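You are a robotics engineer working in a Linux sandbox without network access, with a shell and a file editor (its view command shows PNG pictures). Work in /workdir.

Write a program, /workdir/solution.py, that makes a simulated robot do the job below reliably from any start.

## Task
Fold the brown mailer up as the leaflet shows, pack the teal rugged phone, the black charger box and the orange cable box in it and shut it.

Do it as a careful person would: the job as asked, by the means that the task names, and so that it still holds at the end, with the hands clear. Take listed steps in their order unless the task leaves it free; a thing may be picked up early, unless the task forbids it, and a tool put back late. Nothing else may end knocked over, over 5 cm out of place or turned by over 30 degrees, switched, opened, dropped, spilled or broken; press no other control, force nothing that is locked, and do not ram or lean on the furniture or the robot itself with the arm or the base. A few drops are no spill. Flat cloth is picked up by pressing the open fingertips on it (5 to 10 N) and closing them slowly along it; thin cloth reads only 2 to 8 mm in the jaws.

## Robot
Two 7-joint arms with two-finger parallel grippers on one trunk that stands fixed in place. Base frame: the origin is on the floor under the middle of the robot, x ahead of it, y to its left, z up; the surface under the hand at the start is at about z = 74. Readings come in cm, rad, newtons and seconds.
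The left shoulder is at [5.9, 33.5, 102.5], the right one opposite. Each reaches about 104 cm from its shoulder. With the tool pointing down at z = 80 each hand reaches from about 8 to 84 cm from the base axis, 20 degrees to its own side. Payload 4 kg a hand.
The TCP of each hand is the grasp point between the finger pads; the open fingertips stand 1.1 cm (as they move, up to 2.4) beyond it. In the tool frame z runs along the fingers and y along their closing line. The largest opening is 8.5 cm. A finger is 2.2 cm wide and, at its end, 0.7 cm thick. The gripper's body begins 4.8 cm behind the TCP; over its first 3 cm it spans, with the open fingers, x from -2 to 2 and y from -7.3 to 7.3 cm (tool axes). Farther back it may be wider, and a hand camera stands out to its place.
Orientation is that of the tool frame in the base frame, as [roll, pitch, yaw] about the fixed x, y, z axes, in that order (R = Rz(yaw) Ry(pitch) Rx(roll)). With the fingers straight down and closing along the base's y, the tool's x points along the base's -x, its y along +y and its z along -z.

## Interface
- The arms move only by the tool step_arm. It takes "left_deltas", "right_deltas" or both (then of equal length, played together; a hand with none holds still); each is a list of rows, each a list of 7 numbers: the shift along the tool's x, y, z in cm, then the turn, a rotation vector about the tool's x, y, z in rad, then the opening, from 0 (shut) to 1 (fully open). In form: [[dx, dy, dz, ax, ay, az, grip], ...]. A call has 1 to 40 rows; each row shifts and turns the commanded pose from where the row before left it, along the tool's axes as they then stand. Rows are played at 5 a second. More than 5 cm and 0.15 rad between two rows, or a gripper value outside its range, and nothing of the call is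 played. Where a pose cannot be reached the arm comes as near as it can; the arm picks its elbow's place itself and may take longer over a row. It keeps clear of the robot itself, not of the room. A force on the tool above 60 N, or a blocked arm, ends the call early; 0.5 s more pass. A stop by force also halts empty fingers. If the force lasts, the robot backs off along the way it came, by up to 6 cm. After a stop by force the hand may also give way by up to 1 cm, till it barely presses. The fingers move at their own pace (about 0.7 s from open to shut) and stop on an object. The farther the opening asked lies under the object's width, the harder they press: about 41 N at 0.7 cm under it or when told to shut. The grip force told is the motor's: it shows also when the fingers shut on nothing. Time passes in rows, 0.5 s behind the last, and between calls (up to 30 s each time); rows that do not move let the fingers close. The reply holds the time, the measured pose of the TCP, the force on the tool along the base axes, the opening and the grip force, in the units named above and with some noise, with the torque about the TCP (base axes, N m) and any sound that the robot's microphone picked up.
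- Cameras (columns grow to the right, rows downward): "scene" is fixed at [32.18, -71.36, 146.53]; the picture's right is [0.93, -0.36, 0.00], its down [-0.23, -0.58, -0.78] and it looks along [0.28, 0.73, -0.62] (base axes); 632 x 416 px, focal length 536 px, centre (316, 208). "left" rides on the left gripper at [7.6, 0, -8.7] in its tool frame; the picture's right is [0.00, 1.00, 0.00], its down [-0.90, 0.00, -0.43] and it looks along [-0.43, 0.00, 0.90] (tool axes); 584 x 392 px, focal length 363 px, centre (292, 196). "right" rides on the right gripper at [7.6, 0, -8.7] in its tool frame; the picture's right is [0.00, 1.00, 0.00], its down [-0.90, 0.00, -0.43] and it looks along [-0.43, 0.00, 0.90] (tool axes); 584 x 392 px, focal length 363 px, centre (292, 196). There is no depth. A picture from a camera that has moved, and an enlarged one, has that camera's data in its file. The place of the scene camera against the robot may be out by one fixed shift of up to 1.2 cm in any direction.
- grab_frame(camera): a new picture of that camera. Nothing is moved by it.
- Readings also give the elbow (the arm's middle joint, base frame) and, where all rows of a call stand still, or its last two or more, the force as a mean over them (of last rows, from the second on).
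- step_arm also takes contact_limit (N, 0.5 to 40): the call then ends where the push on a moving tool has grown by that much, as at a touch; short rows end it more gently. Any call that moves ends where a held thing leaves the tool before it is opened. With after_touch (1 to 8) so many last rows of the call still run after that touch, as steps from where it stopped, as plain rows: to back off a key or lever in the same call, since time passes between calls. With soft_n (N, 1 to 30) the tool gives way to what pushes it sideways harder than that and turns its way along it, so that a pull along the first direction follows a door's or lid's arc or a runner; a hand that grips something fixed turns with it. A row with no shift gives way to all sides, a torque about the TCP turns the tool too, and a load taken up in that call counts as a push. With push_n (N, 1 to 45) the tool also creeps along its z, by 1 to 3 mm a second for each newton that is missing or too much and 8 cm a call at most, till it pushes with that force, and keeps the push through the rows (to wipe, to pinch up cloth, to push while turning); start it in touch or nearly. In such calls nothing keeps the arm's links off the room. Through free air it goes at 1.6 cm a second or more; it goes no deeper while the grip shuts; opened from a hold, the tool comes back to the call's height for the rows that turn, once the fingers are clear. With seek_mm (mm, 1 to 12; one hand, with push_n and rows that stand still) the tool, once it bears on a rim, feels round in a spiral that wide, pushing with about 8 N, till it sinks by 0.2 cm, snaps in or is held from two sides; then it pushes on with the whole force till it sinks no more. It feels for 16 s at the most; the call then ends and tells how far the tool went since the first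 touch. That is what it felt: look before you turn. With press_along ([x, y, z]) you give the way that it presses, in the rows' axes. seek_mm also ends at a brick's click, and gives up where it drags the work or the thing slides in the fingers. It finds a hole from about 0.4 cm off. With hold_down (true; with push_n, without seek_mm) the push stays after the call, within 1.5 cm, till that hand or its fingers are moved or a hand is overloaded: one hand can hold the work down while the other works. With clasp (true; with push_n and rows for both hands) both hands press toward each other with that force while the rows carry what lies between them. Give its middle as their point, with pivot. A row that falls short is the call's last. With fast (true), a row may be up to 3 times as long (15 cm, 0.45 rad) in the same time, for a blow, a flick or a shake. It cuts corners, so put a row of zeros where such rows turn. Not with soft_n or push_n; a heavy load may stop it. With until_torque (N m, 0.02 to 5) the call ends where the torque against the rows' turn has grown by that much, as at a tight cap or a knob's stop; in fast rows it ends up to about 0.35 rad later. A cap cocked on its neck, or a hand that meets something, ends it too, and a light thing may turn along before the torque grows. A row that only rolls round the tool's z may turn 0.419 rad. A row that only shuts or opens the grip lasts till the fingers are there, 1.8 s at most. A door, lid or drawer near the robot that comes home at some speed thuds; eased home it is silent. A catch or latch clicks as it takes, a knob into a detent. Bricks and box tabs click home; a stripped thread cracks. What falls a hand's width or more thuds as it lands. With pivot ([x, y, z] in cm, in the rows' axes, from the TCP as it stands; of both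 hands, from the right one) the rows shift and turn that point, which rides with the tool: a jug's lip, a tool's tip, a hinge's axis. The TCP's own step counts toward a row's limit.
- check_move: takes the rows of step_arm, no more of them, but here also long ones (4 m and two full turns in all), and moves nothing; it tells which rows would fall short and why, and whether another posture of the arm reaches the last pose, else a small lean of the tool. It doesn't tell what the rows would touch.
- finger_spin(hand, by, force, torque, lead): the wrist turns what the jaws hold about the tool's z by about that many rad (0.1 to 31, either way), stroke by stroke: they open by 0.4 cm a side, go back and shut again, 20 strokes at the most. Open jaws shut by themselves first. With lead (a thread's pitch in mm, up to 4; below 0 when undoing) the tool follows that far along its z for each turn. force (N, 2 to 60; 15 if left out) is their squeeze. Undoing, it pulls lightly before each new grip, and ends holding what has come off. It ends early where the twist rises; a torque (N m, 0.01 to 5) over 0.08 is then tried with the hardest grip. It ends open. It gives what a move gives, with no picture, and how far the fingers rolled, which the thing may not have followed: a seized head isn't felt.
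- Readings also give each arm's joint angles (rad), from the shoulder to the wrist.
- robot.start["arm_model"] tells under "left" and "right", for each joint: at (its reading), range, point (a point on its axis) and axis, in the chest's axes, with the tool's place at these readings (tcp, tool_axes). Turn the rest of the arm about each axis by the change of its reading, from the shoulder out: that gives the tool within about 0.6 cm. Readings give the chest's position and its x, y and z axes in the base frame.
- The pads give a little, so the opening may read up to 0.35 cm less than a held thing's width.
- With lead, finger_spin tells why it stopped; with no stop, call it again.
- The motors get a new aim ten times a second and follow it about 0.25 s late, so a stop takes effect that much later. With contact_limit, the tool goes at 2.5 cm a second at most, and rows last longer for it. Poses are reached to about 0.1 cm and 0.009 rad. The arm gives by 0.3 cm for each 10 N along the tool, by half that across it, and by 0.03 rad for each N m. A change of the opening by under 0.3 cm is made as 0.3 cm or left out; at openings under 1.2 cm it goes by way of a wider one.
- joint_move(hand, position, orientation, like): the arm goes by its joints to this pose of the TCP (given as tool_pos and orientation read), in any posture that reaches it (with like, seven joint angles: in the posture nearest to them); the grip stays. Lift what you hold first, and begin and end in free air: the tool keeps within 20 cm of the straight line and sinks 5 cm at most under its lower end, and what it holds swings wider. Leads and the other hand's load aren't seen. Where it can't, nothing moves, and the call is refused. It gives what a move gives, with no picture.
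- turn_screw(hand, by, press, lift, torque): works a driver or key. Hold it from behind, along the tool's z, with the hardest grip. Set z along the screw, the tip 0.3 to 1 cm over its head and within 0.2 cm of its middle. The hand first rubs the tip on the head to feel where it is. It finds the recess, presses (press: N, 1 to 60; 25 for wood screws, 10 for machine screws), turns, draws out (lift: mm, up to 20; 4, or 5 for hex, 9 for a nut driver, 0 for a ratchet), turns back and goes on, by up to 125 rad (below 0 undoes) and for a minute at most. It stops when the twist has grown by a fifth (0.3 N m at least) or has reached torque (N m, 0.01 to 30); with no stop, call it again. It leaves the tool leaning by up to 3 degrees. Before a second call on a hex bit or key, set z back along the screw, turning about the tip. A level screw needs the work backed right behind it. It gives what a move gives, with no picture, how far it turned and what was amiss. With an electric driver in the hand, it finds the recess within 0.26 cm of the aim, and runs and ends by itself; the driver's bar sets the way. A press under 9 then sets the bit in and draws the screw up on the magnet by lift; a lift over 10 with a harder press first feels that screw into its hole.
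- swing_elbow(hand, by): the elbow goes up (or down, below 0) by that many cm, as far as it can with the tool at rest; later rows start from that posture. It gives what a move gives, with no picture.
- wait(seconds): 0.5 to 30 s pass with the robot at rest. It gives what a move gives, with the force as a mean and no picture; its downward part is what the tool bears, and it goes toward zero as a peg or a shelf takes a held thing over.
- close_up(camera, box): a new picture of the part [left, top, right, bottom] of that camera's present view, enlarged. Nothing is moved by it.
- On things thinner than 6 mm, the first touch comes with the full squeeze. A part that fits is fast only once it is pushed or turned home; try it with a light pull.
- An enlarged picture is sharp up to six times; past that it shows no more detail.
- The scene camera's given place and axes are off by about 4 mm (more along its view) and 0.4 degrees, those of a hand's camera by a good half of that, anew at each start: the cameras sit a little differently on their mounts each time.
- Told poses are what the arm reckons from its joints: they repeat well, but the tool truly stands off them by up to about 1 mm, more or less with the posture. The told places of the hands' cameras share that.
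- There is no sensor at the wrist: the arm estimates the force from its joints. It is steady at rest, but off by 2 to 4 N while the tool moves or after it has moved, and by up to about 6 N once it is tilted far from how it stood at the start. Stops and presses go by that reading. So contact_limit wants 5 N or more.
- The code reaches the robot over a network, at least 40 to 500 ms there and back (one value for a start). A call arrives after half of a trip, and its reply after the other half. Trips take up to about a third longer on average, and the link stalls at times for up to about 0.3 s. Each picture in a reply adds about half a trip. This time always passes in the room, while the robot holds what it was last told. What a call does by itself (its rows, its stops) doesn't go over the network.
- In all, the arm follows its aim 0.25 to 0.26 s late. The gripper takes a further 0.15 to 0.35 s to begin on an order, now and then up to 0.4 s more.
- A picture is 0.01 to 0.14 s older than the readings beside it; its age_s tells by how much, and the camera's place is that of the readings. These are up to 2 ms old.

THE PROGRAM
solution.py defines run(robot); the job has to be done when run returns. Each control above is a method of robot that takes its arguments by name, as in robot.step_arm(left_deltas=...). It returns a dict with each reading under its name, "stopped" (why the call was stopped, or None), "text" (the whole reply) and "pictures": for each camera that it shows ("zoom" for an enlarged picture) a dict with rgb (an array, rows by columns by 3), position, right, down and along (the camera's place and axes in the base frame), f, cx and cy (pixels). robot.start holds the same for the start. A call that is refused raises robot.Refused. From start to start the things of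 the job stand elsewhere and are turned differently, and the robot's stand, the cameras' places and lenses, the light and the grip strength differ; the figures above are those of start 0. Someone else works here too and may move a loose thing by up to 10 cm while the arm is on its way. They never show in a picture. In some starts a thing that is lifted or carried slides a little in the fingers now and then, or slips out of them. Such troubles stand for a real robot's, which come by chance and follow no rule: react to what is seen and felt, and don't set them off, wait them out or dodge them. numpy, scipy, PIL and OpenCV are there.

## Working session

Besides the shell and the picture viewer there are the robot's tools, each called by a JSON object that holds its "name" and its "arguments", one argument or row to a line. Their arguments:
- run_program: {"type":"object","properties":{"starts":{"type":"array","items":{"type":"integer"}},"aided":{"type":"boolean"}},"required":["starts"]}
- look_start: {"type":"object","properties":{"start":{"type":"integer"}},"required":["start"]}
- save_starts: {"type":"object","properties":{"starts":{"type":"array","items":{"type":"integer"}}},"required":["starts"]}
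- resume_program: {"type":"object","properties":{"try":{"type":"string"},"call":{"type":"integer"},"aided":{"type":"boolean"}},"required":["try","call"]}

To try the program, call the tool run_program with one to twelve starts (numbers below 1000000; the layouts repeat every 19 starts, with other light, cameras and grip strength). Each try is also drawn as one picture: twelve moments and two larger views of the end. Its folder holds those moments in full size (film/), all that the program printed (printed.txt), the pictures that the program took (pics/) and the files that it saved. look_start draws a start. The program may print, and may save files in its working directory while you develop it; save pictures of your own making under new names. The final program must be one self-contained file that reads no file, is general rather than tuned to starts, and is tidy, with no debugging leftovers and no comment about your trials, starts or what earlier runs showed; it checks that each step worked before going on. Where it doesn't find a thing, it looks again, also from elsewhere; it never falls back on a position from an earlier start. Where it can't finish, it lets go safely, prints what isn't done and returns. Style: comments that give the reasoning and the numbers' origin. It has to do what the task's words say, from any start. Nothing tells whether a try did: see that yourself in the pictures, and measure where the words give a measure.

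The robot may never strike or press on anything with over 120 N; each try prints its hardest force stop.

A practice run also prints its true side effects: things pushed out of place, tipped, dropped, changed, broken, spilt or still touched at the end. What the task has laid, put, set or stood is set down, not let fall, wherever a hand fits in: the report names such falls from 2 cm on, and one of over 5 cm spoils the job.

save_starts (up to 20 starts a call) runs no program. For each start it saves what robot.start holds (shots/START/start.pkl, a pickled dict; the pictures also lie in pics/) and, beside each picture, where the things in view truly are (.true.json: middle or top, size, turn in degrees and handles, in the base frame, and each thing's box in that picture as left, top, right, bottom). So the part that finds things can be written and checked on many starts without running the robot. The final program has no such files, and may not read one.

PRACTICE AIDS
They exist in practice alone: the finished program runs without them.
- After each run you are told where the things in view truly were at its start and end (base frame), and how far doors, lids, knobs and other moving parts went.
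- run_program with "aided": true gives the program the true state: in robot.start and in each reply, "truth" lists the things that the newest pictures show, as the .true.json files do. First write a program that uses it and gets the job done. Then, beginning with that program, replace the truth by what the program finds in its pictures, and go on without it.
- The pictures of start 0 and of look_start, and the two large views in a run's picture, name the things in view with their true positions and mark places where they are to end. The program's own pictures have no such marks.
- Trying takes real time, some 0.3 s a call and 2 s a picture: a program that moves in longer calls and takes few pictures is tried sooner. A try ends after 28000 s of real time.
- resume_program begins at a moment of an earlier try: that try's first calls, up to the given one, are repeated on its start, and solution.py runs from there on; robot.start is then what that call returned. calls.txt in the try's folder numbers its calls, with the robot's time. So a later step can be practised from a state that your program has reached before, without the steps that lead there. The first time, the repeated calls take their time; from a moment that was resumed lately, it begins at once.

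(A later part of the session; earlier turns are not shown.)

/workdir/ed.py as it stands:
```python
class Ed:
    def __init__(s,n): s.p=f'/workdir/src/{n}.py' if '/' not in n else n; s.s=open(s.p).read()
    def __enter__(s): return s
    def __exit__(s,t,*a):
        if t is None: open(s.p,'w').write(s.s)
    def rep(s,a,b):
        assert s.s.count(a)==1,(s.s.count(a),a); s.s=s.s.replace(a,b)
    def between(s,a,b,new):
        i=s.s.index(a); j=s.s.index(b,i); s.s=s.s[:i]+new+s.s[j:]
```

```bash
cd /workdir && cat lg.sh; ls runs | tail -15; ./lg.sh 051 36 | head -60
```

```text
#!/bin/bash
# lg.sh run start [from] : the log without the move lines
grep -v '^   \. \|HOLD\|NOTE' runs/$1_start$2/log.txt | tail -n +${3:-1} | cut -c1-${4:-150}
049_start47
049_start48
049_start51
051_start32
051_start36
051_start37
051_start38
051_start39
051_start40
051_start43
051_start44
051_start45
051_start46
051_start48
051_start49
   teal r [55.7 17.9 27.3] None
   black  [ 63.2 -24.7 175.7] None
   orange [ 49.5 -37.5  96.2] None
#13 t46 survey (42.5 -5.7 -86) [25.5 -0.5]
#19 t53 look (42.4 -5.7 -86) q0.98
#32 t93 look (42.5 -5.6 -86) front=89 lfe=-13 rfe=-13 q0.85
#55 t152 look (42.3 -5.7 -87) back=83 lbe=5 rbe=-13 q0.85
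#71 t183 look (47.8 -3.9 -89) q0.85
#77 t192 look (47.8 -3.9 -89) q0.81
#93 t227 look (47.9 -3.8 -88) front=77 back=70 rfe=90 rbe=90 q0.90
#103 t244 look (47.9 -3.7 -88) q0.85
#119 t281 look (48.0 -3.7 -88) front=72 lfe=90 lbe=90 q0.90
#125 t295 look (47.9 -3.7 -89) front=91 back=88 q0.94
   heard 145 click, click
#152 t361 look (47.9 -3.7 -88) lo=90 lt=90 li=90 q0.93
#162 t380 look (47.8 -3.8 -89) q0.96
   heard 181 click, click
#188 t443 look (47.9 -3.8 -89) ro=90 rt=90 ri=90 q0.91
   hover teal r q1.00 [ 0.9  0.2 -3.7] None
   hover teal r q1.00 [ 0.1 -0.1 -0.1] None
#203 t475 look (47.9 -3.5 -89) q0.91
#208 t483 look (48.3 -3.5 -89) q0.96
#216 t494 look (48.3 -3.6 -89) q0.94
   hover black  q1.00 [0.1 0.1 0.8] None
   hover black  q1.00 [0.  0.  0.2] None
#227 t517 look (48.3 -3.6 -88) q0.96
#232 t526 look (48.4 -3.7 -88) q0.94
#240 t545 look (48.3 -3.6 -88) q0.94
   hover orange q1.00 [ 0.1 -0.  -0.7] None
   hover orange q1.00 [ 0.1 -0.  -0.1] None
#251 t568 look (48.3 -3.6 -88) q0.96
#256 t577 look (48.3 -3.6 -88) q0.94
#264 t596 look (48.3 -3.6 -89) q0.94
#279 t630 look (48.7 -3.7 -88) rw=90 q0.91
#294 t664 look (49.3 -3.6 -89) lid=5 lw=83 q0.89
#300 t673 look (49.4 -3.6 -88) lw=87 rw=97 q0.92
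#311 t698 look (49.4 -3.5 -88) flap=33 q0.98
#333 t746 look (49.4 -3.4 -88) lid=90 flap=90 q0.98
```

```bash
cd /workdir && ls runs/051_start36; sed -n 1,60p runs/051_start36/log.txt | cut -c1-200
```

```text
calls.txt
film
film.png
log.txt
look01.pkl
look02.pkl
look03.pkl
look04.pkl
look05.pkl
look06.pkl
look07.pkl
look08.pkl
look09.pkl
look10.pkl
look11.pkl
look12.pkl
look13.pkl
look14.pkl
look15.pkl
look16.pkl
look17.pkl
look18.pkl
look19.pkl
look20.pkl
look21.pkl
look22.pkl
look23.pkl
look24.pkl
look25.pkl
look26.pkl
look27.pkl
look28.pkl
look29.pkl
look30.pkl
look31.pkl
look32.pkl
look33.pkl
look34.pkl
pics
printed.txt
solution.py
   . 1 t12 jump<survey L[-29.5   3.   25. ] F[-0.  0.  2.] w8.53 
   . 2 t24 jump<survey R[29.4  3.  25. ] F[-2.  1.  1.] w8.53 
   . 6 t29 mv<scan L[-39.3  11.9  29.7] F[ 0. -0. -1.] w0.00 
   . 8 t32 mv<scan R[29.3  6.8 29.7] F[-1. -1.  2.] w0.00 
   teal r [55.7 17.9 27.3] None
   black  [ 63.2 -24.7 175.7] None
   orange [ 49.5 -37.5  96.2] None
   . 10 t39 jump<park L[-28.8   2.2  23.8] F[-2.  1.  1.] w0.00 
   . 11 t41 mv<grip L[-29.4   2.2  25. ] F[-2.  1.  1.] w8.47 
   . 12 t44 jump<park R[28.8 -2.2 23.9] F[-2.  1.  0.] w0.00 
   . 13 t46 mv<grip R[29.4 -2.2 25. ] F[-2.  0.  1.] w8.47 
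#13 t46 survey (42.5 -5.7 -86) [25.5 -0.5]
   . 14 t48 mv<hold_mailer R[ 5.5  3.1 10.8] F[-2.  2.  1.] w0.00 
   . 15 t50 mv<hold_mailer R[1.9 2.9 1.2] F[-0.  0.  0.] w0.00 
   . 16 t52 mv<lower R[2.  3.  0.7] F[-1.  1.  2.] w0.00 stopped in r
   . 17 t53 press<hold_down R[2.  2.9 0.6] F[-1.  3. 29.] w0.00 
#19 t53 look (42.4 -5.7 -86) q0.98
   . 20 t62 mv<lift_edge L[ -3.1 -10.4   9.3] F[-2. -1.  0.] w5.08 R[2.  3.  0.6] F[-2.  3. 39.] w0.00 
   . 21 t63 mv<lift_edge L[ -3.  -10.3   0.9] F[-0. -0.  2.] w5.08 R[2.  3.  0.6] F[-2.  3. 39.] w0.00 
   . 22 t65 mv<lower L[ -3.1 -10.3   0.3] F[-1.  1.  2.] w5.08 R[2.  3.  0.6] F[-2.  3. 39.] w0.00 stopped in r
   . 23 t66 mv<lift_edge L[-2.9 -9.4  0.3] F[ -3. -15.   6.] w5.31 R[2.  3.  0.6] F[-2.  5. 38.] w0.00 
   . 24 t69 mv<lift_edge L[-3.  -8.   4.2] F[ -4. -14.   5.] w5.31 R[2.  3.  0.6] F[-2.  5. 38.] w0.00 
   . 25 t70 mv<lift_edge L[ -3.  -10.2   3.6] F[-1.  2. -0.] w5.08 R[2.  3.  0.6] F[-3.  5. 38.] w0.00 
   . 26 t78 mv<fold_front_wall L[-7.4  0.7  2.9] F[-1. -5. 12.] w5.19 R[2.  3.  0.6] F[-2.  4. 39.] w0.00 
   . 27 t81 mv<fold_front_wall L[-7.4  0.7  2.9] F[-1. -5. 11.] w5.19 R[2.  3.  0.6] F[-2.  4. 38.] w0.00 
   . 28 t85 mv<fold_front_wall L[-19.2   5.6  20.2] F[ 0. -2.  1.] w5.08 R[2.  3.  0.6] F[-2.  4. 39.] w0.00 
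   . 29 t91 jump<park L[-29.    2.2  24.1] F[-2.  0.  1.] w5.08 R[2.  3.  0.6] F[-2.  4. 39.] w0.00 
   . 30 t93 mv<grip L[-29.4   2.3  25. ] F[-2. -0.  1.] w8.47 R[2.  3.  0.6] F[-2.  4. 39.] w0.00 
#32 t93 look (42.5 -5.6 -86) front=89 lfe=-13 rfe=-13 q0.85
   . 33 t99 mv<lift_edge L[-13.    8.7   9.3] F[-2. -1.  1.] w5.08 R[2.  2.9 0.6] F[-3.  4. 38.] w0.00 
   . 34 t100 mv<lift_edge L[-13.1   8.6   0.9] F[-1. -0.  2.] w5.08 R[2.  2.9 0.6] F[-2.  4. 39.] w0.00 
   . 35 t102 mv<lower L[-13.    8.6   0.3] F[-0. -1.  1.] w5.08 R[2.  2.9 0.6] F[-2.  4. 39.] w0.00 stopped in r
   . 36 t103 mv<lift_edge L[-12.1   8.6   0.3] F[-13.  -1.   4.] w5.28 R[2.  2.9 0.6] F[-2.  4. 38.] w0.00 
   . 37 t106 mv<lift_edge L[-10.8   8.6   3.8] F[-11.  -2.   7.] w5.28 R[2.  2.9 0.6] F[-2.  4. 39.] w0.00 
   . 38 t107 mv<lift_edge L[-13.    8.6   3.5] F[0. 0. 2.] w5.08 R[2.  2.9 0.6] F[-2.  4. 40.] w0.00 
   . 39 t110 mv<fold_back_wall L[-9.5  8.9  3. ] F[-0.  1.  0.] w1.71 R[2.  2.9 0.6] F[-2.  4. 39.] w0.00 
   . 40 t111 mv<fold_back_wall L[-10.1   8.8   2.8] F[2. 1. 0.] w0.29 R[2.  2.9 0.6] F[-2.  4. 39.] w0.00 
   . 41 t113 mv<grip L[-10.1   8.8   2.8] F[2. 1. 0.] w0.29 R[2.  2.9 0.6] F[-2.  4. 39.] w0.00 
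   . 42 t114 lift_off<unpin R[4.5 1.9 4.2] F[-2. -0.  1.] w0.00 
   . 43 t117 mv<unpin R[20.1 -0.2 15.6] F[-2. -0.  1.] w0.00 
   . 44 t119 jump<park R[28.9 -2.1 23.8] F[-2. -0. -0.] w0.00 
   . 45 t120 mv<grip R[29.4 -2.2 25. ] F[-3.  0.  1.] w8.53 
   . 46 t129 mv<fold_back_wall L[-11.9   4.1   3. ] F[-2.  2.  7.] w0.35 
   . 47 t135 mv<fold_back_wall L[-11.9   4.    2.9] F[-2.  2.  6.] w0.32 
   . 48 t139 mv<fold_back_wall L[-12.2   5.9   3.1] F[-3. -1.  1.] w0.32 
   . 49 t141 mv<grip L[-12.3   5.9   3.3] F[-4. -0.  2.] w3.39 
   . 50 t143 mv<fold_back_wall L[-21.5   5.9  12.2] F[-1. -1.  0.] w3.39 
   . 51 t150 jump<park L[-28.8   2.1  23.9] F[-2.  0. -0.] w3.39 
   . 52 t152 mv<grip L[-29.4   2.1  25. ] F[-2. -0. -0.] w8.53 
#55 t152 look (42.3 -5.7 -87) back=83 lbe=5 rbe=-13 q0.85
   . 56 t157 mv<slide_to L[-19.1  -2.    6. ] F[-3. -0.  1.] w0.00 
   . 57 t158 mv<slide_to L[-19.2  -1.9   1.4] F[-2. -0.  1.] w0.00 
   . 58 t160 mv<lower L[-19.2  -1.9   0.4] F[-2.  1.  3.] w0.00 stopped in r
   . 59 t164 mv<slide_to R[19.7 -1.3  6. ] F[-2.  1.  1.] w0.00 
   . 60 t165 mv<slide_to R[19.9 -1.3  1.4] F[-1.  0.  1.] w0.00 
   . 61 t167 mv<lower R[20.  -1.3  0.4] F[-2.  0.  4.] w0.00 stopped in r
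   . 62 t170 slide_to<attempt L[-20.9   9.5   0.4] F[ 1. -7. 11.] w0.00 R[17.8  6.2  0.4] F[-0. -5. 11.] w0.00 
   . 63 t173 mv<slide_to L[-25.1   3.   15.9] F[-1. -1.  1.] w0.00 
   . 64 t175 mv<slide_to R[23.9  1.8 15.9] F[-3.  1.  1.] w0.00 
   . 65 t177 jump<park L[-28.9  -0.   23.8] F[-2.  1.  1.] w0.00 
```

```bash
cd /workdir && cat src/c_motion.py; cat src/dbg.py
```

```text
# --------------------------------------------------------------------------------------- motion

OPENING = 8.5
# Joint angles, the same for both arms, with the elbow up and every joint far from its limits.
EASY_POSTURE = [-0.72, 0.46, -0.65, 1.65, -0.23, 1.18, -1.37]


def tip_reach(grip):
    """How far the fingertips stand beyond the TCP: they swing on 5.75 cm links, from 1.1 open to 2.4 shut."""
    return np.sqrt(5.75 ** 2 - (grip * OPENING / 2 - 0.57) ** 2) - 3.3


def aim(fingers, camera):
    """Tool axes with the fingers along one direction and the camera's side towards the other."""
    z = unit(fingers)
    x = unit(camera - z * (z @ camera))
    return np.column_stack([x, np.cross(z, x), z])


class Pose(NamedTuple):
    p: np.ndarray
    R: np.ndarray
    grip: float

    def shifted(self, by):
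        return self._replace(p=self.p + by)

    def drawn_back(self, distance):
        return self.shifted(-distance * self.R[:, 2])


class Frame:
    """A thing's own axes, for writing poses in."""

    def __init__(self, state):
        self.origin, self.R = vec(state['x'], state['y'], TABLE), turn(Z, state['yaw'])

    def tip(self, point, R, grip=0.0):
        """The pose with the middle of the fingertips at `point`."""
        return Pose(self.origin + self.R @ (point - R[:, 2] * tip_reach(grip)), self.R @ R, grip)

    def pad(self, point, R, grip, side):
        """The pose with the lower edge of one pad at `point`: that of the finger towards `side`."""
        return self.tip(point - R[:, 1] * np.sign(R[:, 1] @ side) * grip * OPENING / 2, R, grip)

    def local(self, point):
        return self.R.T @ (point - self.origin)


class Crease:
    """A crease through `point`; unbent, its panel runs along `flat` and its inner face looks along `inner`."""

    def __init__(self, point, flat, inner=Z):
        self.point, self.flat, self.inner = np.asarray(point, float), np.asarray(flat, float), inner

    def along(self, angle):
        return self.flat * np.cos(np.radians(angle)) + self.inner * np.sin(np.radians(angle))

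    def normal(self, angle):
        return self.along(angle + 90)

    def at(self, angle, radius, out=CARD / 2):
        """A point on the panel's outer face, or `out` from its mid-plane."""
        return self.point + radius * self.along(angle) - out * self.normal(angle)

    def next(self, angle, length):
        """The crease at the panel's far end."""
        return Crease(self.at(angle, length, 0), self.along(angle), self.normal(angle))


class Link:
    """The robot, with its latest readings and what its microphone has heard."""

    def __init__(self, robot):
        self.robot, self.read, self.heard = robot, robot.start, ''

    def call(self, control, **arguments):
        try:
            reply = getattr(self.robot, control)(**arguments)
        except self.robot.Refused as refusal:
            raise Snag(f'{control} was refused: {refusal}')
        if 'left_tool_pos' in reply:
            self.read = reply
        self.heard += reply.get('heard') or ''
        return reply


class Hand:
    def __init__(self, link, side):
        self.link, self.side, self.name = link, side, NAME[side]
        self.pose = Pose(*tool_pose(link.read, self.name), min(1.0, self.width / OPENING))
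        self.shoulder = shoulder(side)
        self.load = None  # the item it carries

    @property
    def width(self):
        return self.link.read[f'{self.name}_gripper_width']

    @property
    def force(self):
        return vec(*self.link.read[f'{self.name}_ft_force'])

    @property
    def tip(self):
        p, R = tool_pose(self.link.read, self.name)
        return p + R[:, 2] * tip_reach(min(1.0, self.width / OPENING))

    def sync(self):
        """Take the measured pose as the commanded one; exact only where nothing presses on the tool."""
        self.pose = Pose(*tool_pose(self.link.read, self.name), self.pose.grip)

    def rows(self, poses):
        """This hand's argument to step_arm, with a row for each pose."""
        rows = [[*a.R.T @ (b.p - a.p), *Rotation.from_matrix(a.R.T @ b.R).as_rotvec(), b.grip]
                for a, b in zip([self.pose, *poses], poses)]
        return {f'{self.name}_deltas': np.array(rows).tolist()}

    def play(self, poses, **options):
        reply = self.link.call('step_arm', **self.rows(poses), **options)
        self.pose = poses[-1]
        if reply['stopped'] or 'push_n' in options:
            self.sync()
        return reply['stopped']

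    def move(self, *goals, step=4.5, hold=0.0, **options):
        """Go through the poses on straight lines, `step` cm a row at most, and stay `hold` seconds.

        Returns whether a contact_limit ended the move."""
        poses = []
        for a, b in zip([self.pose, *goals], goals):
            spin = Rotation.from_matrix(a.R.T @ b.R).as_rotvec()
            n = int(max(np.linalg.norm(b.p - a.p) / step, np.linalg.norm(spin) / 0.14) - 1e-6) + 1
            poses += [Pose(a.p + (b.p - a.p) * t, a.R @ Rotation.from_rotvec(spin * t).as_matrix(), b.grip)
                      for t in np.arange(1, n + 1) / n]
        poses += poses[-1:] * round(5 * hold)
        for _ in range(len(poses) // 40 + 4):
            rows, poses = poses[:40], poses[40:]
            stopped = self.play(rows, **options)
            if self.load and self.width < self.load.width - 0.5:
                item, self.load = self.load, None
                raise Snag(f'the {item.name} slipped out')
            if stopped and 'left the tool' in stopped:
                # Card that brushes both pads counts as held. Go on from the nearest row.
                nearest = int(np.argmin([np.linalg.norm(row.p - self.pose.p) for row in rows]))
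                poses = rows[nearest:] + poses
            elif stopped and 'contact_limit' in options:
                return True
            elif stopped:
                raise Snag(f'the {self.name} hand was stopped: {stopped}')
            if not poses:
                break
        # The arm gives about 1 cm under the hardest push used here.
        if np.linalg.norm(tool_pose(self.link.read, self.name)[0] - goals[-1].p) > 2.0:
            self.sync()
            raise Snag(f'the {self.name} hand fell short')
        return False

    def travel(self, *goals):
        """Like move, for long ways through free air: the wrist rolls the way that never points
        the camera at the shoulder, where the last joint has its stop."""
        poses = []
        for a, b in zip([self.pose, *goals], goals):
            (lean_a, heading_a), (lean_b, heading_b) = self.attitude(a), self.attitude(b)
            n = int((abs(heading_b - heading_a) + np.degrees(np.linalg.norm(lean_b - lean_a))) / 7.5
                    + np.linalg.norm(b.p - a.p) / 6) + 1
            for t in np.arange(1, n + 1) / n:
                upright = aim(-Z, turn(Z, heading_a + t * (heading_b - heading_a)) @ X)
                lean = Rotation.from_rotvec(lean_a + t * (lean_b - lean_a)).as_matrix()
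                poses.append(Pose(a.p + t * (b.p - a.p), lean @ upright, b.grip))
        self.move(*poses, step=4.9, hold=0.2)
        self.sync()

    def away(self, point):
        """The heading from the shoulder to a point."""
        x, y, _ = point - self.shoulder
        return np.degrees(np.arctan2(y, x))

    def within_reach(self, pose):
        """The pose, leant about the fingertips until the wrist is 26 to 71 cm from the shoulder (the
        arm spans 24 to 73). It pitches rather than rolls, which keeps the pads upright."""
        reach = tip_reach(pose.grip)
        tip = pose.p + reach * pose.R[:, 2]

        def cost(lean):
            span = np.linalg.norm(tip - (reach + WRIST) * leant(*lean)[:, 2] - self.shoulder)
            return abs(lean[0]) + 3 * abs(lean[1]) + 30 * max(0, 26 - span, span - 71)

        def leant(pitch, roll):
            return pose.R @ turn(Y, pitch) @ turn(X, roll)

        R = leant(*min(((pitch, roll) for pitch in range(-24, 11, 2) for roll in range(-4, 5, 2)), key=cost))
        return Pose(tip - reach * R[:, 2], R, pose.grip)

    def attitude(self, pose):
        """The tool's lean from straight down, and the camera's heading with that lean taken out."""
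        axis = np.cross(-Z, pose.R[:, 2])
        lean = axis / (np.linalg.norm(axis) + 1e-12) * np.arctan2(np.linalg.norm(axis), -pose.R[2, 2])
        x = Rotation.from_rotvec(-lean).apply(pose.R[:, 0])
        return lean, wrap(np.degrees(np.arctan2(x[1], x[0])), self.away(pose.p))

    def grip(self, grip, hold=0.6):
        self.move(self.pose._replace(grip=grip), hold=hold)

    def pinch(self):
        """Shut the fingers on one layer of card."""
        self.grip(0.0)
        if not 0.15 < self.width < 0.7:
            raise Snag(f'the {self.name} hand did not get hold of the card')

    def lower(self, depth, limit=6.0, step=0.25):
        """Go down gently until something is touched; tell whether it was."""
        return self.move(self.pose.shifted(-depth * Z), step=step, contact_limit=limit)

    def press(self, force, seconds=0.6, along=-Z, **options):
        stopped = self.play([self.pose] * round(5 * seconds), push_n=force,
                            press_along=(self.pose.R.T @ along).tolist(), **options)
        if stopped:
            raise Snag(f'the {self.name} hand was stopped: {stopped}')

    def lift_off(self, way):
        """End a press. The commanded pose has crept up to 2 cm into the work, so it is taken anew in the air."""
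        self.play([self.pose.shifted(way * t) for t in (0.25, 0.5, 0.75, 1)])
        self.sync()

    def hold_down(self, force, along=-Z):
        """Keep pressing after the call. The arm yields away from its shoulder, which would drag the
        work along with a quarter of the force; pressing that much inward makes up for it."""
        self.press(force, along=unit(along - 0.25 * turn(Z, self.away(self.pose.p)) @ X), hold_down=True)

    def jump(self, pose):
        """Go by the joints into the easy posture: rows let the elbow and wrist drift, this resets them."""
        self.link.call('joint_move', hand=self.name, position=pose.p.tolist(),
                       orientation=Rotation.from_matrix(pose.R).as_euler('xyz').tolist(), like=EASY_POSTURE)
        self.sync()


# ---- dev only
import pickle,os,time
np.set_printoptions(precision=2,suppress=True,linewidth=220)
import builtins,sys,traceback
LOG=open('log.txt','w',buffering=1)
def print(*a):
    builtins.print(*a,file=LOG)
    if str(a[0]).startswith('Stopped'): builtins.print(str(a[0])[:120])
TR={}; FRESH=set(); JOB=[]; NV=[0]
_call=Link.call
def call(self,control,**k):
    r=_call(self,control,**k); self.n=getattr(self,'n',0)+1
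    if 'truth' in r:
        FRESH.clear()
        for t in r['truth']: TR[t['name']]=t; FRESH.add(t['name']); t['n']=self.n
    if control in('step_arm','joint_move'):
        f=sys._getframe(1); w=[]
        while f:
            if f.f_code.co_name not in('play','move','travel','call','<lambda>','step','run') and 'solution' in f.f_code.co_filename: w.append(f.f_code.co_name)
            f=f.f_back
        B=JOB[0].box; o=''
        for h in JOB[0].hands.values():
            if h.name+'_deltas' in k or k.get('hand')==h.name or JOB[0].holder==h.side: o+=f" {h.name[0].upper()}{B.local(h.tip).round(1)} F{(B.R.T@vec(*r[h.name+'_ft_force'])).round(0)} w{h.width:.2f}"
        print(f"   . {self.n} t{r['t']:.0f} {'<'.join(w[:2])}{o}",(r['stopped'] or '')[:12])
    notes=[l[:130] for l in r.get('text','').split('\n') if any(w in l for w in('reach','leant','stopped')) and 'as much as' not in l and 'hardest' not in l]
    if notes: print('   NOTE',self.n,notes)
    if r.get('heard'): print('   heard',self.n,r['heard'])
    return r
Link.call=call
TN={'front':'front wall','back':'back wall','lid':'lid','flap':'tuck flap'}
for _s in('left','right'): TN.update({f'{_s} outer':f'{_s} outer wall',f'{_s} top':f'{_s} wall top',f'{_s} inner':f'{_s} inner wall',f'{_s} front ear':f'{_s} front ear',f'{_s} back ear':f'{_s} back ear',f'{_s} wing':f'{_s} lid wing'})
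_vi=View.__init__
def vi(self,camera,picture,read,error):
    _vi(self,camera,picture,read,error); self.raw=(camera,picture,{k:v for k,v in read.items() if k not in('pictures','truth')})
View.__init__=vi
def short(n): return ''.join(w[0] for w in n.split()) if ' ' in n else n
def report(job,tag,extra=''):
    s=job.state; n=job.link.n; m=TR.get('brown mailer'); o=f"#{n} t{job.link.read['t']:.0f} {tag} ({s['x']:.1f} {s['y']:.1f} {s['yaw']:.0f})"
    if m and n-m['n']<6: o+=f" err {s['x']-m['centre'][0]:.1f} {s['y']-m['centre'][1]:.1f} {wrap(s['yaw']-m['yaw']):.0f}"
    last=job.__dict__.setdefault('_last',{})
    for k,v in TN.items():
        t=TR.get('brown mailer '+v); t=t['now'] if t and n-t['n']<6 else None; e=s.get(k,0); le,lt=last.get(k,(0,0))
        if abs(e-le)>3 or (t is not None and abs(t-lt)>2):
            o+=f" {short(k)}={e:.0f}"+('' if t is None else f"/{t:.0f}"); last[k]=(e,lt if t is None else t)
    print(o,extra)
def dump(job,tag,views,**k):
    NV[0]+=1
    pickle.dump(dict(tag=tag,views=[v.raw for v in views],errors=job.errors,state=dict(job.state),edge=job.edge,truth=dict(TR),n=job.link.n,**k),open(f'look{NV[0]:02d}.pkl','wb'))
_ex=Bench.explain; AG=[0]
def ex(*a,**k):
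    r=_ex(*a,**k); AG[0]=max(AG[0],r[1]); return r
Bench.explain=ex
_look=Bench.look
def look(self,*g,**k):
    before=dict(self.state); AG[0]=0
    try: _look(self,*g,**k)
    finally: dump(self,'look',self.views,before=before,guesses=g); report(self,'look',f'q{AG[0]:.2f}')
Bench.look=look
_spot=Bench.spot_item
def spot(self,views,item):
    r=_spot(self,views,item); t=TR.get(item.name)
    if item is CHARGER or not r: dump(self,'item',views,item=item.name)
    print('  ',item.name[:6],r and np.round([r['x'],r['y'],r['yaw']],1),r and t and np.round([r['x']-t['centre'][0],r['y']-t['centre'][1],wrap(2*(r['yaw']-t['yaw']))/2],1)); return r
Bench.spot_item=spot
_rc=Job.recheck
def rc(self,hand,item,state,lw):
    r=None
    try: r=_rc(self,hand,item,state,lw); return r
    finally:
        dump(self,'hover',self.views,item=item.name,start=state); t=TR.get(item.name); f,q=fit(self.views,item,state,reaches=(2.5,1.5,.7,.35))
        print('   hover',item.name[:6],f'q{q:.2f}',np.round([f[k]-state[k] for k in('x','y','yaw')],1),t and np.round([f['x']-t['centre'][0],f['y']-t['centre'][1],wrap(2*(f['yaw']-t['yaw']))/2],1))
Job.recheck=rc
_survey=Bench.survey
def survey(self):
    try: _survey(self)
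    finally: dump(self,'survey',self.views); report(self,'survey',self.edge and np.round(self.edge,1))
Bench.survey=survey

_mv=Hand.move
def mv(self,*a,**k):
    r=_mv(self,*a,**k)
    if k.get('hold',0)>=2 and 'truth' in self.link.robot.start:
        JOB[0].close_view(JOB[0].box.origin+4*Z,40); print('   HOLD',*[f"{short(k)}={TR['brown mailer '+v]['now']:.0f}" for k,v in TN.items() if 'brown mailer '+v in FRESH and abs(TR['brown mailer '+v]['now'])>2])
    return r
Hand.move=mv
_run=run
def run(robot):
    try: _run(robot)
    except Exception: print(traceback.format_exc()[-700:]); builtins.print('FAILED',repr(sys.exc_info()[1]))
_ji=Job.__init__
def ji(self,robot): JOB.append(self); _ji(self,robot)
Job.__init__=ji
```

```bash
cd /workdir && for r in 047 049 051; do for d in runs/${r}_start*; do echo "$d: $(awk '/fold_front_wall/{exit} /lower/{n++} END{print n}' $d/log.txt) | $(grep -m1 fold_front_wall $d/log.txt | sed 's/.*fold_front_wall//' | cut -c1-45) | $(grep -m2 'lfe=' $d/log.txt | head -1| cut -c1-80) | $(grep -B1 -m1 -A0 'lfe=' $d/log.txt >/dev/null; grep ' look ' $d/log.txt | awk '/lfe=/{print prev; exit} {prev=$0}' | cut -c1-40)"; done; done
```

```text
runs/047_start19: 4 |  L[-2.   3.1  0.6] F[-3.  3. 32.] w0.00 R[7.4 | #48 t117 look (51.1 1.8 -94) front=87 lfe=-13 rfe=-13 q0.96 | #35 t78 look (50.9 1.8 -95) q0.98
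runs/047_start20: 6 |  L[-2.1  3.1  0.7] F[ 1.  7. 30.] w0.00 R[7.4 | #64 t146 look (51.9 0.1 -90) front=87 lfe=-13 rfe=-13 q0.97 | #51 t107 look (51.7 0.0 -91) q0.99
runs/047_start23: 8 |  L[-2.1  3.2  0.6] F[ 1.  6. 30.] w0.00 R[7.4 | #88 t172 look (52.3 5.0 -89) front=87 lfe=-13 rfe=-13 q0.97 | #75 t134 look (52.0 5.0 -91) q0.98
runs/047_start24: 6 |  L[-2.1  3.2  0.6] F[-1.  4. 31.] w0.00 R[7.4 | #64 t145 look (52.4 0.5 -88) front=87 lfe=-13 rfe=-13 q0.98 | #51 t107 look (52.1 0.5 -89) q0.98
runs/047_start25: 4 |  L[-7.4  0.5  3. ] F[-0. -5. 14.] w5.29 R[2.1 | #48 t114 look (36.8 -7.0 -91) front=87 lfe=-13 rfe=-13 q0.95 | #35 t74 look (36.5 -6.9 -90) q0.98
runs/047_start26: 4 |  L[-7.4  0.7  3. ] F[ 0. -6. 12.] w5.18 R[2.1 | #48 t104 look (42.0 -4.6 -88) front=88 lfe=-13 rfe=-13 q0.95 | #35 t67 look (41.7 -4.6 -87) q0.99
runs/047_start27: 4 |  L[-2.1  3.2  0.6] F[ 1.  6. 30.] w0.00 R[7.4 | #48 t115 look (46.3 2.1 -87) front=87 lfe=-13 rfe=-13 q0.97 | #35 t77 look (45.9 2.1 -88) q0.99
runs/047_start29: 12 |  L[-2.   3.2  0.6] F[-0.  5. 31.] w0.00 R[7.3 | #128 t258 look (47.9 8.1 273) front=87 lfe=-13 rfe=-13 q0.98 | #115 t219 look (47.7 8.1 272) q0.97
runs/047_start30: 6 |  L[-2.1  3.2  0.6] F[-2.  5. 31.] w0.00 R[7.4 | #64 t145 look (42.3 -0.1 -90) front=87 lfe=-13 rfe=-13 q0.98 | #51 t105 look (41.9 -0.1 -91) q0.98
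runs/047_start31: 10 |  L[-2.1  3.3  0.6] F[-1.  5. 30.] w0.00 R[7.4 | #96 t205 look (47.7 -0.1 269) front=87 lfe=-13 rfe=-13 q0.97 | #83 t168 look (47.4 -0.1 268) q0.97
runs/047_start33: 4 |  L[-7.4  0.8  3.1] F[-1. -4. 11.] w5.32 R[2.1 | #48 t106 look (48.1 -2.4 -93) front=86 lfe=-13 rfe=-13 q0.97 | #35 t69 look (47.7 -2.4 -92) q0.97
runs/047_start35: 4 |  L[-2.2  3.3  0.6] F[-0.  5. 31.] w0.00 R[7.3 | #48 t124 look (42.5 4.5 -89) front=88 lfe=-13 rfe=-13 q0.99 | #35 t83 look (42.1 4.4 -90) q0.98
runs/049_start21: 4 |  L[-2.1  3.2  0.6] F[-2.  5. 41.] w0.00 R[7.4 | #58 t134 look (41.5 0.0 -90) front=88 lfe=-13 rfe=-13 q0.90 | #45 t94 look (41.3 0.1 -90) q0.98
runs/049_start22: 4 |  L[-2.1  3.2  0.6] F[-0.  5. 40.] w0.00 R[7.4 | #48 t119 look (36.2 -0.0 -86) front=89 lfe=-13 rfe=-13 q0.90 | #35 t81 look (35.9 0.0 -87) q0.98
runs/049_start28: 2 |  L[-7.3  0.7  3.2] F[ 1. -5. 13.] w5.19 R[2.1 | #40 t90 look (47.2 -10.6 -92) front=87 lfe=-13 rfe=-13 q0.97 | #27 t52 look (47.2 -10.6 -91) q0.98
runs/049_start32: 6 |  L[-2.1  3.2  0.6] F[-1.  5. 39.] w0.00 R[7.5 | #64 t135 look (37.2 6.0 -87) front=88 lfe=-13 rfe=-13 q0.89 | #51 t99 look (36.9 6.1 -88) q0.98
runs/049_start34: 4 |  L[-7.3  0.7  3.2] F[-2. -6. 14.] w5.23 R[2.  | #48 t118 look (51.7 -2.1 -90) front=87 lfe=-13 rfe=-13 q0.99 | #35 t76 look (51.6 -2.1 -89) q0.98
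runs/049_start36: 4 |  L[-7.4  0.7  3.1] F[-2. -5. 16.] w5.25 R[2.1 | #56 t137 look (43.0 -5.7 -88) front=87 lfe=-13 rfe=-13 q0.97 | #43 t96 look (42.8 -5.7 -87) q0.98
runs/049_start37: 6 |  L[-2.   3.2  0.6] F[ 1.  4. 39.] w0.00 R[7.5 | #72 t151 look (40.7 5.9 -84) front=87 lfe=-13 rfe=-13 q0.97 | #59 t114 look (40.4 5.8 -85) q0.97
runs/049_start41: 4 |  L[-2.1  3.1  0.6] F[ 1.  2. 40.] w0.00 R[7.4 | #48 t104 look (36.0 -0.0 -87) front=88 lfe=-13 rfe=-13 q0.95 | #35 t68 look (35.8 0.0 -88) q0.98
runs/049_start42: 6 |  L[-2.1  3.1  0.6] F[ 1.  4. 40.] w0.00 R[7.3 | #64 t159 look (51.9 5.1 -91) front=87 lfe=-13 rfe=-13 q0.97 | #51 t116 look (51.8 5.0 -91) q0.98
runs/049_start47: 2 |  L[-7.4  0.6  3.1] F[-2. -3. 13.] w5.24 R[2.1 | #40 t90 look (47.2 -10.8 -91) front=87 lfe=-13 rfe=-13 q0.96 | #27 t52 look (47.2 -10.8 -91) q0.98
runs/049_start48: 10 |  L[-2.1  3.1  0.6] F[ 0.  5. 39.] w0.00 R[7.3 | #104 t249 look (47.6 8.7 271) front=87 lfe=-13 rfe=-13 q0.98 | #91 t208 look (47.4 8.7 270) q0.97
runs/049_start51: 6 |  L[-2.1  3.1  0.6] F[-0.  3. 40.] w0.00 R[7.4 | #64 t144 look (36.9 7.1 -87) front=88 lfe=-13 rfe=-13 q0.92 | #51 t106 look (36.7 7.1 -88) q0.99
runs/051_start32: 6 |  L[-2.1  3.1  0.6] F[-1.  5. 40.] w0.00 R[7.3 | #64 t139 look (37.2 6.1 -88) front=90 lfe=-13 rfe=-13 q0.90 | #51 t102 look (37.0 6.2 -88) q0.98
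runs/051_start36: 2 |  L[-7.4  0.7  2.9] F[-1. -5. 12.] w5.19 R[2.  | #32 t93 look (42.5 -5.6 -86) front=89 lfe=-13 rfe=-13 q0.85 | #19 t53 look (42.4 -5.7 -86) q0.98
runs/051_start37: 4 |  L[-2.1  3.1  0.6] F[ 0.  2. 40.] w0.00 R[7.4 | #48 t114 look (40.2 5.8 -86) front=90 lfe=-13 rfe=-13 q0.89 | #35 t76 look (40.2 5.8 -86) q0.98
runs/051_start38: 4 |  L[-2.   3.   0.6] F[-0.  5. 39.] w0.00 R[7.4 | #48 t121 look (50.6 1.9 -95) front=89 lfe=-13 rfe=-13 q0.92 | #35 t81 look (50.6 1.9 -96) q0.98
runs/051_start39: 6 |  L[-2.   3.1  0.6] F[-0.  4. 39.] w0.00 R[7.5 | #64 t148 look (51.7 0.0 -91) front=91 lfe=-13 rfe=-13 q0.91 | #51 t107 look (51.7 0.0 -91) q0.99
runs/051_start40: 4 |  L[-2.1  3.1  0.6] F[-1.  5. 39.] w0.00 R[7.4 | #58 t146 look (41.1 -0.1 -90) front=89 lfe=-13 rfe=-13 q0.87 | #45 t104 look (41.0 -0.1 -91) q0.98
runs/051_start43: 6 |  L[-2.1  3.1  0.6] F[ 0.  4. 39.] w0.00 R[7.5 | #64 t146 look (51.9 0.3 -88) front=87 lfe=-13 rfe=-13 q0.89 | #51 t108 look (51.9 0.3 -88) q0.99
runs/051_start44: 4 |  L[-7.5  0.6  2.8] F[ 2. -5. 10.] w5.33 R[2.1 | #56 t134 look (36.6 -6.0 -91) front=89 lfe=-13 rfe=-13 q0.85 | #43 t93 look (36.5 -6.0 -90) q0.97
runs/051_start45: 4 |  L[-7.4  0.6  3. ] F[-0. -7. 15.] w5.29 R[2.  | #48 t106 look (41.8 -4.7 -88) front=87 lfe=-13 rfe=-13 q0.97 | #35 t69 look (41.8 -4.8 -88) q0.98
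runs/051_start46: 4 |  L[-2.   3.2  0.6] F[-3.  6. 38.] w0.00 R[7.5 | #48 t125 look (46.1 2.0 -88) front=87 lfe=-13 rfe=-13 q0.85 | #35 t85 look (46.0 2.1 -88) q0.98
runs/051_start48: 8 |  L[-2.   3.   0.6] F[-0.  5. 40.] w0.00 R[7.5 | #80 t204 look (47.2 8.8 269) front=90 lfe=-13 rfe=-13 q0.86 | #67 t161 look (47.2 8.8 269) q0.98
runs/051_start49: 6 |  L[-2.1  3.   0.6] F[-1.  5. 38.] w0.00 R[7.4 | #64 t137 look (42.2 -0.1 -91) front=87 lfe=-13 rfe=-13 q0.91 | #51 t100 look (42.1 -0.1 -92) q0.97
```

```bash
cd /workdir && python3 - <<'E'
from ed import Ed
with Ed('d_job') as e:
    e.rep("120, 132, 140, 156)), hold=7)","120, 132, 140, 153)), hold=7)")
E
cat res.py; cat src/xr.py; cat src/x3.py; cat mk.sh; ./lg.sh 040 17 | tail -20; ./lg.sh 040 7 | tail -12
```

```text
"""res.py RUN START CALL [holder] -> src/xr.py: resume(robot) gives a Job in the state of the last look at or before CALL"""
import sys,pickle,glob,re,numpy as np
run,start,call=sys.argv[1],sys.argv[2],int(sys.argv[3]); holder=int(sys.argv[4]) if len(sys.argv)>4 else None
D=[pickle.load(open(f,'rb')) for f in sorted(glob.glob(f'/workdir/runs/{run}_start{start}/look*.pkl'))]
d=[d for d in D if d['n']<=call][-1]; s=[d for d in D if d['tag']=='survey'][0]['truth']
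items={k:dict(x=s[n]['centre'][0],y=s[n]['centre'][1],yaw=s[n]['yaw']) for k,n in(('PHONE','teal rugged phone'),('CHARGER','black charger box'),('CABLE','orange cable box')) if n in s}
f=lambda o:{k:round(float(v),2) for k,v in o.items()}
open('/workdir/src/xr.py','w').write(f'''
def resume(robot):
    r=robot.wait(seconds=0.5)
    class P:
        def __getattr__(s,k): return getattr(robot,k)
    p=P(); p.start={{**robot.start,**r}}
    job=Job(p); job.link.n={call}+1
    for k,v in { {k:np.round(v,3).tolist() for k,v in d['errors'].items()} }.items(): job.errors[k][:]=v
    job.state={f(d['state'])}; job.edge={tuple(map(float,d['edge']))}
    job.items={{{', '.join(f'{k}:{f(v)}' for k,v in items.items())}}}
    job.holder={holder}; job.parked={{s for s in NAME if s!=job.holder}}
    if job.holder: job.hands[job.holder].pose=job.hands[job.holder].pose._replace(grip=0.)
    job.scene=job.view('scene'); return job
def angles(job,*names):
    job.close_view(job.box.origin+4*Z,40); return ' '.join(f"{{short(k)}}={{TR['brown mailer '+TN[k]]['now']:.0f}}" for k in names if 'brown mailer '+TN[k] in FRESH)
def go(job,a,b=None):
    try:
        for st in job.steps()[a:b]: job.step(*st); print('DONE',st[0])
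    except (GiveUp,Snag) as t: print('Stopped:',t)
def run(robot):
    try: main(resume(robot))
    except Exception: print(traceback.format_exc()[-700:]); builtins.print('FAILED',repr(sys.exc_info()[1]))
''')
print(d['n'],f(d['state']))

def resume(robot):
    r=robot.wait(seconds=0.5)
    class P:
        def __getattr__(s,k): return getattr(robot,k)
    p=P(); p.start={**robot.start,**r}
    job=Job(p); job.link.n=61+1
    for k,v in {'scene': [-0.4, 0.003, 1.33, -0.062, 0.436, -0.042, 0.069], 'left': [-0.169, -0.172, 0.307, 0.064, -0.124, -0.117, 0.107], 'right': [0.095, -0.052, 0.26, -0.348, -0.195, 0.012, -0.021]}.items(): job.errors[k][:]=v
    job.state={'x': 46.87, 'y': 7.89, 'yaw': 268.95}; job.edge=(30.75, 0.0)
    job.items={}
    job.holder=None; job.parked={s for s in NAME if s!=job.holder}
    if job.holder: job.hands[job.holder].pose=job.hands[job.holder].pose._replace(grip=0.)
    job.scene=job.view('scene'); return job
def angles(job,*names):
    job.close_view(job.box.origin+4*Z,40); return ' '.join(f"{short(k)}={TR['brown mailer '+TN[k]]['now']:.0f}" for k in names if 'brown mailer '+TN[k] in FRESH)
def go(job,a,b=None):
    try:
        for st in job.steps()[a:b]: job.step(*st); print('DONE',st[0])
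    except (GiveUp,Snag) as t: print('Stopped:',t)
def run(robot):
    try: main(resume(robot))
    except Exception: print(traceback.format_exc()[-700:]); builtins.print('FAILED',repr(sys.exc_info()[1]))

def main(job):
    s=RIGHT; side=LEFT
    def pin(y=3,lean=.38,roll=0,force=38,brace=.3):
        job.unpin(); job.look() if not job.parked^{LEFT,RIGHT} else None
        hand=job.use(side); spot=job.box.tip(vec(2*side,y,1.4),aim(vec(-lean*side,roll,-1),side*X))
        hand.travel(spot.drawn_back(8)); hand.move(spot); hand.lower(1.6); hand.hold_down(force,job.box.R@(-Z-brace*Y))
    def off():
        h=job.hands[side]; h.lift_off(-5*h.pose.R[:,2])
    def lift(overlap=1.5,slow=False):
        hand=job.use(s); crease=Crease((3*s,-FLOOR_Y,CARD/2),-Y); R=aim(-Z-.12*crease.flat,-s*X); length=FRONT
        pad=lambda a,r,h: job.box.pad(crease.point*(1,1,0)+r*crease.along(a)+h*Z,R,.6,crease.flat)
        if hand.tip[2]>TABLE+6: hand.travel(pad(0,length+.8,9))
        hand.move(pad(0,length+.7,.6)); hand.lower(1.2,limit=5,step=.2)
        table=.6+(hand.pose.p-pad(0,length,.6).p)[2]; r=length-overlap; tag='press'
        try:
            hand.move(pad(0,r,table-.12),step=.2 if slow else .6); tag='lift'
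            hand.move(*[pad(a,r,table+.6*np.sin(np.radians(a))) for a in ((1,2,3,4,5,6,7,8,9,10) if slow else (3,6,10))]); tag='out'
            F=(job.box.R.T@hand.force).round(0)
            hand.move(pad(0,length+.8,1.5)); return f'ok{F[1:]}'
        except Snag: hand.sync(); hand.move(pad(0,length+.8,1.5)); return 'STOP-'+tag
    for name,pk,lk in (('base',{},{}),('slow',{},dict(slow=True)),('y0',dict(y=-1),{}),('corner',dict(roll=.15),{}),('upright',dict(lean=.2),{}),('ov1',{},dict(overlap=1.0))):
        out=[]; on=False
        for i in range(5):
            if not on: pin(**pk); on=True
            job.close_view(job.box.origin,50); m=TR['brown mailer']; job.state.update(x=m['centre'][0],y=m['centre'][1],yaw=m['yaw'])
            out.append(lift(**lk))
            if 'STOP' in out[-1]: job.hands[side].sync(); off(); on=False
        if on: off()
        print('X',name,*out,round(job.state['x'],1),angles(job,'front'))
#!/bin/bash
cd /workdir/src; cat a_shapes.py b_vision.py c_motion.py d_job.py "$@" > ../solution.py; python3 -m py_compile ../solution.py
#55 t140 look (42.7 -5.9 -86) err -0.0 0.0 1 back=85/85 lfe=-13/-15 lbe=5/5 rbe=-13/-10 q0.87
#71 t168 look (48.0 -4.0 -88) err -0.1 0.0 1 back=81/81 q0.93
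#77 t175 look (48.1 -3.9 -89) err -0.0 0.1 0 q0.93
#95 t207 look (48.2 -3.8 -88) err -0.0 0.1 0 front=72/71 back=67/67 rfe=90/92 rbe=90/87 q0.90
#105 t221 look (48.0 -3.6 -88) err -0.1 0.1 0 rw=0/9 q0.87
#123 t256 look (48.0 -3.6 -88) err -0.1 -0.0 0 back=70/69 lfe=90/89 lbe=90/88 q0.87
#129 t268 look (48.1 -3.6 -88) err 0.0 0.1 0 front=88/88 back=87/86 q0.89
   heard 146 click, click
#152 t322 look (48.2 -3.7 -88) err -0.0 -0.1 0 lo=90/90 lt=90/81 li=90/98 q0.90
#162 t336 look (48.2 -3.8 -88) err 0.1 0.1 -0 q0.90
#189 t396 look (48.3 -4.0 -88) err 0.1 0.1 -0 back=89/88 ro=50 rt=50/28 ri=50/78 q0.79
locking the right wall: the edge kept sliding off the finger
#219 t456 look (48.0 -3.6 -87) err 0.0 -0.0 1 ro=50/51 q0.82
#225 t463 look (48.1 -3.5 -88) err 0.1 0.1 0 q0.83
locking the right wall: the edge kept sliding off the finger
#256 t524 look (47.9 -3.3 -87) err -0.0 -0.1 1 q0.80
#262 t531 look (47.9 -3.1 -88) err 0.0 0.1 0 q0.81
locking the right wall: the edge kept sliding off the finger
#292 t594 look (47.7 -3.0 -87) err 0.0 -0.1 0 q0.79
Stopped: locking the right wall did not work. Not done: locking the right wall, packing the teal rugged phone, packing the black charger box, packing 
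#289 t560 look (48.6 -4.8 -89) err -0.1 -0.1 -0 rw=91/89 q0.94
#305 t590 look (49.4 -4.6 -89) err -0.1 -0.1 -0 lid=3/0 lw=88/88 q0.86
#311 t596 look (49.5 -4.7 -89) err -0.0 -0.2 0 rw=95/89 q0.90
#322 t617 look (49.4 -4.5 -88) err 0.0 -0.4 1 flap=32/34 q0.98
#344 t660 look (52.0 -3.9 -89) err -0.4 -0.1 0 lid=57 flap=90 q0.70
#350 t667 look (52.0 -4.0 -90) err -0.4 -0.2 -1 front=89/91 lid=57/54 q0.77
#372 t714 look (59.7 -3.5 -90) err -0.2 -0.1 -0 flap=40 q0.84
#378 t722 look (59.7 -3.6 -90) err -0.2 -0.2 0 flap=30/34 lw=84/88 q0.90
#400 t768 look (67.1 -3.1 -92) err -0.1 -0.1 -0 flap=60/34 rt=90/83 ri=90/96 q0.75
#406 t775 look (67.1 -3.2 -92) err -0.1 -0.2 0 flap=52/34 q0.80
#428 t819 look (68.4 -2.7 -93) err -0.1 -0.0 -0 flap=90/26 lw=80/88 q0.76
Stopped: shutting the lid did not work. Not done: shutting the lid.
```

```bash
cd /workdir && cat src/a_shapes.py; sed -n 185,192p runs/040_start17/calls.txt | cut -c1-200; sed -n 340,346p runs/040_start7/calls.txt | cut -c1-200
```

```text
"""Fold the brown mailer up, pack the phone and the two small boxes in it, and shut it.

Lengths are in cm, angles in degrees, forces in N. Most moves are written in the mailer's own
frame: origin on the table under the middle of its floor, X to the right, Y towards the lid, Z up.
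A side is -1 (left) or +1 (right). The mailer's place and the angles of its creases are found by
fitting a hinged model of the blank to its outline in the pictures.
"""
from copy import copy
from functools import partial
from typing import NamedTuple

import cv2
import numpy as np
from scipy.optimize import least_squares
from scipy.spatial.transform import Rotation

TABLE = 74.0
LEFT, RIGHT = -1, 1
NAME = {LEFT: 'left', RIGHT: 'right'}
X, Y, Z = np.eye(3)


class Snag(Exception):
    """A move or a step did not go as planned; the step may be tried again."""


class GiveUp(Exception):
    """The job can't be finished."""


def vec(*values):
    return np.array(values, float)


def unit(v):
    return np.asarray(v, float) / np.linalg.norm(v)


def turn(axis, degrees):
    return cv2.Rodrigues(np.radians(degrees) * np.asarray(axis, float))[0]


def wrap(angle, about=0.0):
    """The same angle, within half a turn of `about`."""
    return about + (angle - about + 180) % 360 - 180


def apart(a, b):
    """The distance between two things' places on the table."""
    return np.hypot(a['x'] - b['x'], a['y'] - b['y'])


def ramp(value, zero, one):
    return np.clip((value - zero) / (one - zero), 0, 1)


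# ---------------------------------------------------------------------------- the things' shapes

# The blank's measures, taken from pictures of it lying flat. Creases lie in the card's mid-plane.
CARD = 0.3
FLOOR_X, FLOOR_Y = 9.83, 5.91        # half the floor, to its creases
OUTER, TOP, INNER = 6.31, 0.66, 5.95  # the three strips of a side wall
FRONT, BACK, LID, FLAP = 6.15, 6.3, 11.44, 5.55
EAR_X, EAR = 9.48, 5.32              # an ear's crease and its length
WING_X = 8.7                         # a lid wing's crease


class Panel(NamedTuple):
    name: str
    parent: str
    crease: tuple   # a point of its crease, on the flat blank
    outward: tuple  # the way it extends from there
    outline: list   # convex, on the flat blank


def rectangle(x0, x1, y0, y1):
    return [(x0, y0), (x1, y0), (x1, y1), (x0, y1)]


def mailer_panels():
    lid, flap = FLOOR_Y + BACK, FLOOR_Y + BACK + LID
    top, inner = FLOOR_X + OUTER, FLOOR_X + OUTER + TOP
    end, tip = inner + INNER, flap + FLAP
    half_flap = [(8.1, flap), (8.1, tip - 2.0), (7.55, tip - 0.55), (6.1, tip)]
    panels = [
        Panel('floor', '', (0, 0), (0, 1), rectangle(-FLOOR_X, FLOOR_X, -FLOOR_Y, FLOOR_Y)),
        Panel('front', 'floor', (0, -FLOOR_Y), (0, -1), rectangle(-EAR_X, EAR_X, -FLOOR_Y - FRONT, -FLOOR_Y)),
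        Panel('back', 'floor', (0, FLOOR_Y), (0, 1), rectangle(-EAR_X, EAR_X, FLOOR_Y, lid)),
        Panel('lid', 'back', (0, lid), (0, 1), rectangle(-WING_X, WING_X, lid, flap)),
        Panel('flap', 'lid', (0, flap), (0, 1), half_flap + [(-x, y) for x, y in half_flap[::-1]])]
    ear = [(EAR_X, 6.1), (14.8, 6.1), (14.8, 10.3), (12.4, 11.75), (EAR_X, 11.8)]
    wing = [(WING_X, 12.45), (10.6, 13.25), (12.2, 14.8), (13.4, 16.5), (13.9, 17.7), (13.9, 21.05), (WING_X, 22.85)]
    strip = [(inner, -5.55), (end, -5.3), (end + 0.15, -4), (end + 0.15, 4), (end, 5.3), (inner, 5.55)]
    for s, side in NAME.items():
        for name, parent, x, f, outline in (
                ('outer', 'floor', FLOOR_X, 1, rectangle(FLOOR_X, top, -6, 6)),
                ('top', f'{side} outer', top, 1, rectangle(top, inner, -5.55, 5.55)),
                ('inner', f'{side} top', inner, 1, strip),
                ('front ear', 'front', EAR_X, -1, ear), ('back ear', 'back', EAR_X, 1, ear),
                ('wing', 'lid', WING_X, 1, wing)):
            panels.append(Panel(f'{side} {name}', parent, (s * x, 0), (s, 0), [(s * u, f * v) for u, v in outline]))
    return panels


class Shape:
    """Slabs joined by creases. A state is a dict: x, y, z (over the table), yaw and the creases' angles."""

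    def __init__(self, colour, panels, thickness):
        self.colour, self.panels = colour, panels
        self.corners, edges = [], []
        for i, panel in enumerate(panels):
            faces = [np.array([(*corner, z) for corner in panel.outline], float) for z in (0, thickness)]
            self.corners.append(np.vstack(faces))
            for face in faces:
                for a, b in zip(face, np.roll(face, -1, 0)):
                    n = int(np.linalg.norm(b - a) / 0.6)
                    edges += [(i, *(a + (b - a) * (k + 0.5) / n), *unit(b - a)) for k in range(n)]
        edges = np.array(edges)
        self.owner, self.edge_points, self.edge_ways = edges[:, 0].astype(int), edges[:, 1:4], edges[:, 4:]

    def placed(self, state):
        """Each panel's rotation and shift from the flat blank into the base frame."""
        frames = {'': (turn(Z, state['yaw']), vec(state['x'], state['y'], TABLE + state.get('z', 0)))}
        for panel in self.panels:
            R, t = frames[panel.parent]
            fold = turn((panel.outward[1], -panel.outward[0], 0), state.get(panel.name, 0))
            crease = vec(*panel.crease, CARD / 2)
            frames[panel.name] = R @ fold, t + R @ (crease - fold @ crease)
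        return [np.array(part) for part in zip(*list(frames.values())[1:])]

    def solids(self, state):
        return [corners @ R.T + t for corners, R, t in zip(self.corners, *self.placed(state))]

    def edges(self, state, along=0.0):
        """Points spread over all edges, moved `along` them."""
        R, t = self.placed(state)
        return np.einsum('nij,nj->ni', R[self.owner], self.edge_points + along * self.edge_ways) + t[self.owner]


class Item(Shape):
    def __init__(self, name, colour, width, length, height, held_at):
        outline = rectangle(-width / 2, width / 2, -length / 2, length / 2)
        super().__init__(colour, [Panel('body', '', (0, 0), (0, 1), outline)], height)
        self.name, self.width, self.length, self.height = name, width, length, height
        self.held_at = held_at  # the fingertips' height over its underside


MAILER = Shape('brown', mailer_panels(), CARD)
PHONE = Item('teal rugged phone', 'teal', 5.8, 12.8, 1.6, 0.6)
CHARGER = Item('black charger box', 'black', 4.2, 6.2, 2.6, 0.6)
CABLE = Item('orange cable box', 'orange', 4.0, 7.5, 1.8, 0.4)

185 384.2 s step_arm
186 394.5 s joint_move
187 396.3 s step_arm
188 396.4 s grab_frame
189 396.6 s close_up
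190 405.4 s step_arm
191 406.6 s step_arm
192 407.6 s step_arm
340 657.7 s joint_move
341 660.2 s step_arm
342 660.2 s grab_frame
343 660.3 s grab_frame
344 660.4 s close_up
345 663.0 s step_arm
346 664.4 s step_arm
```

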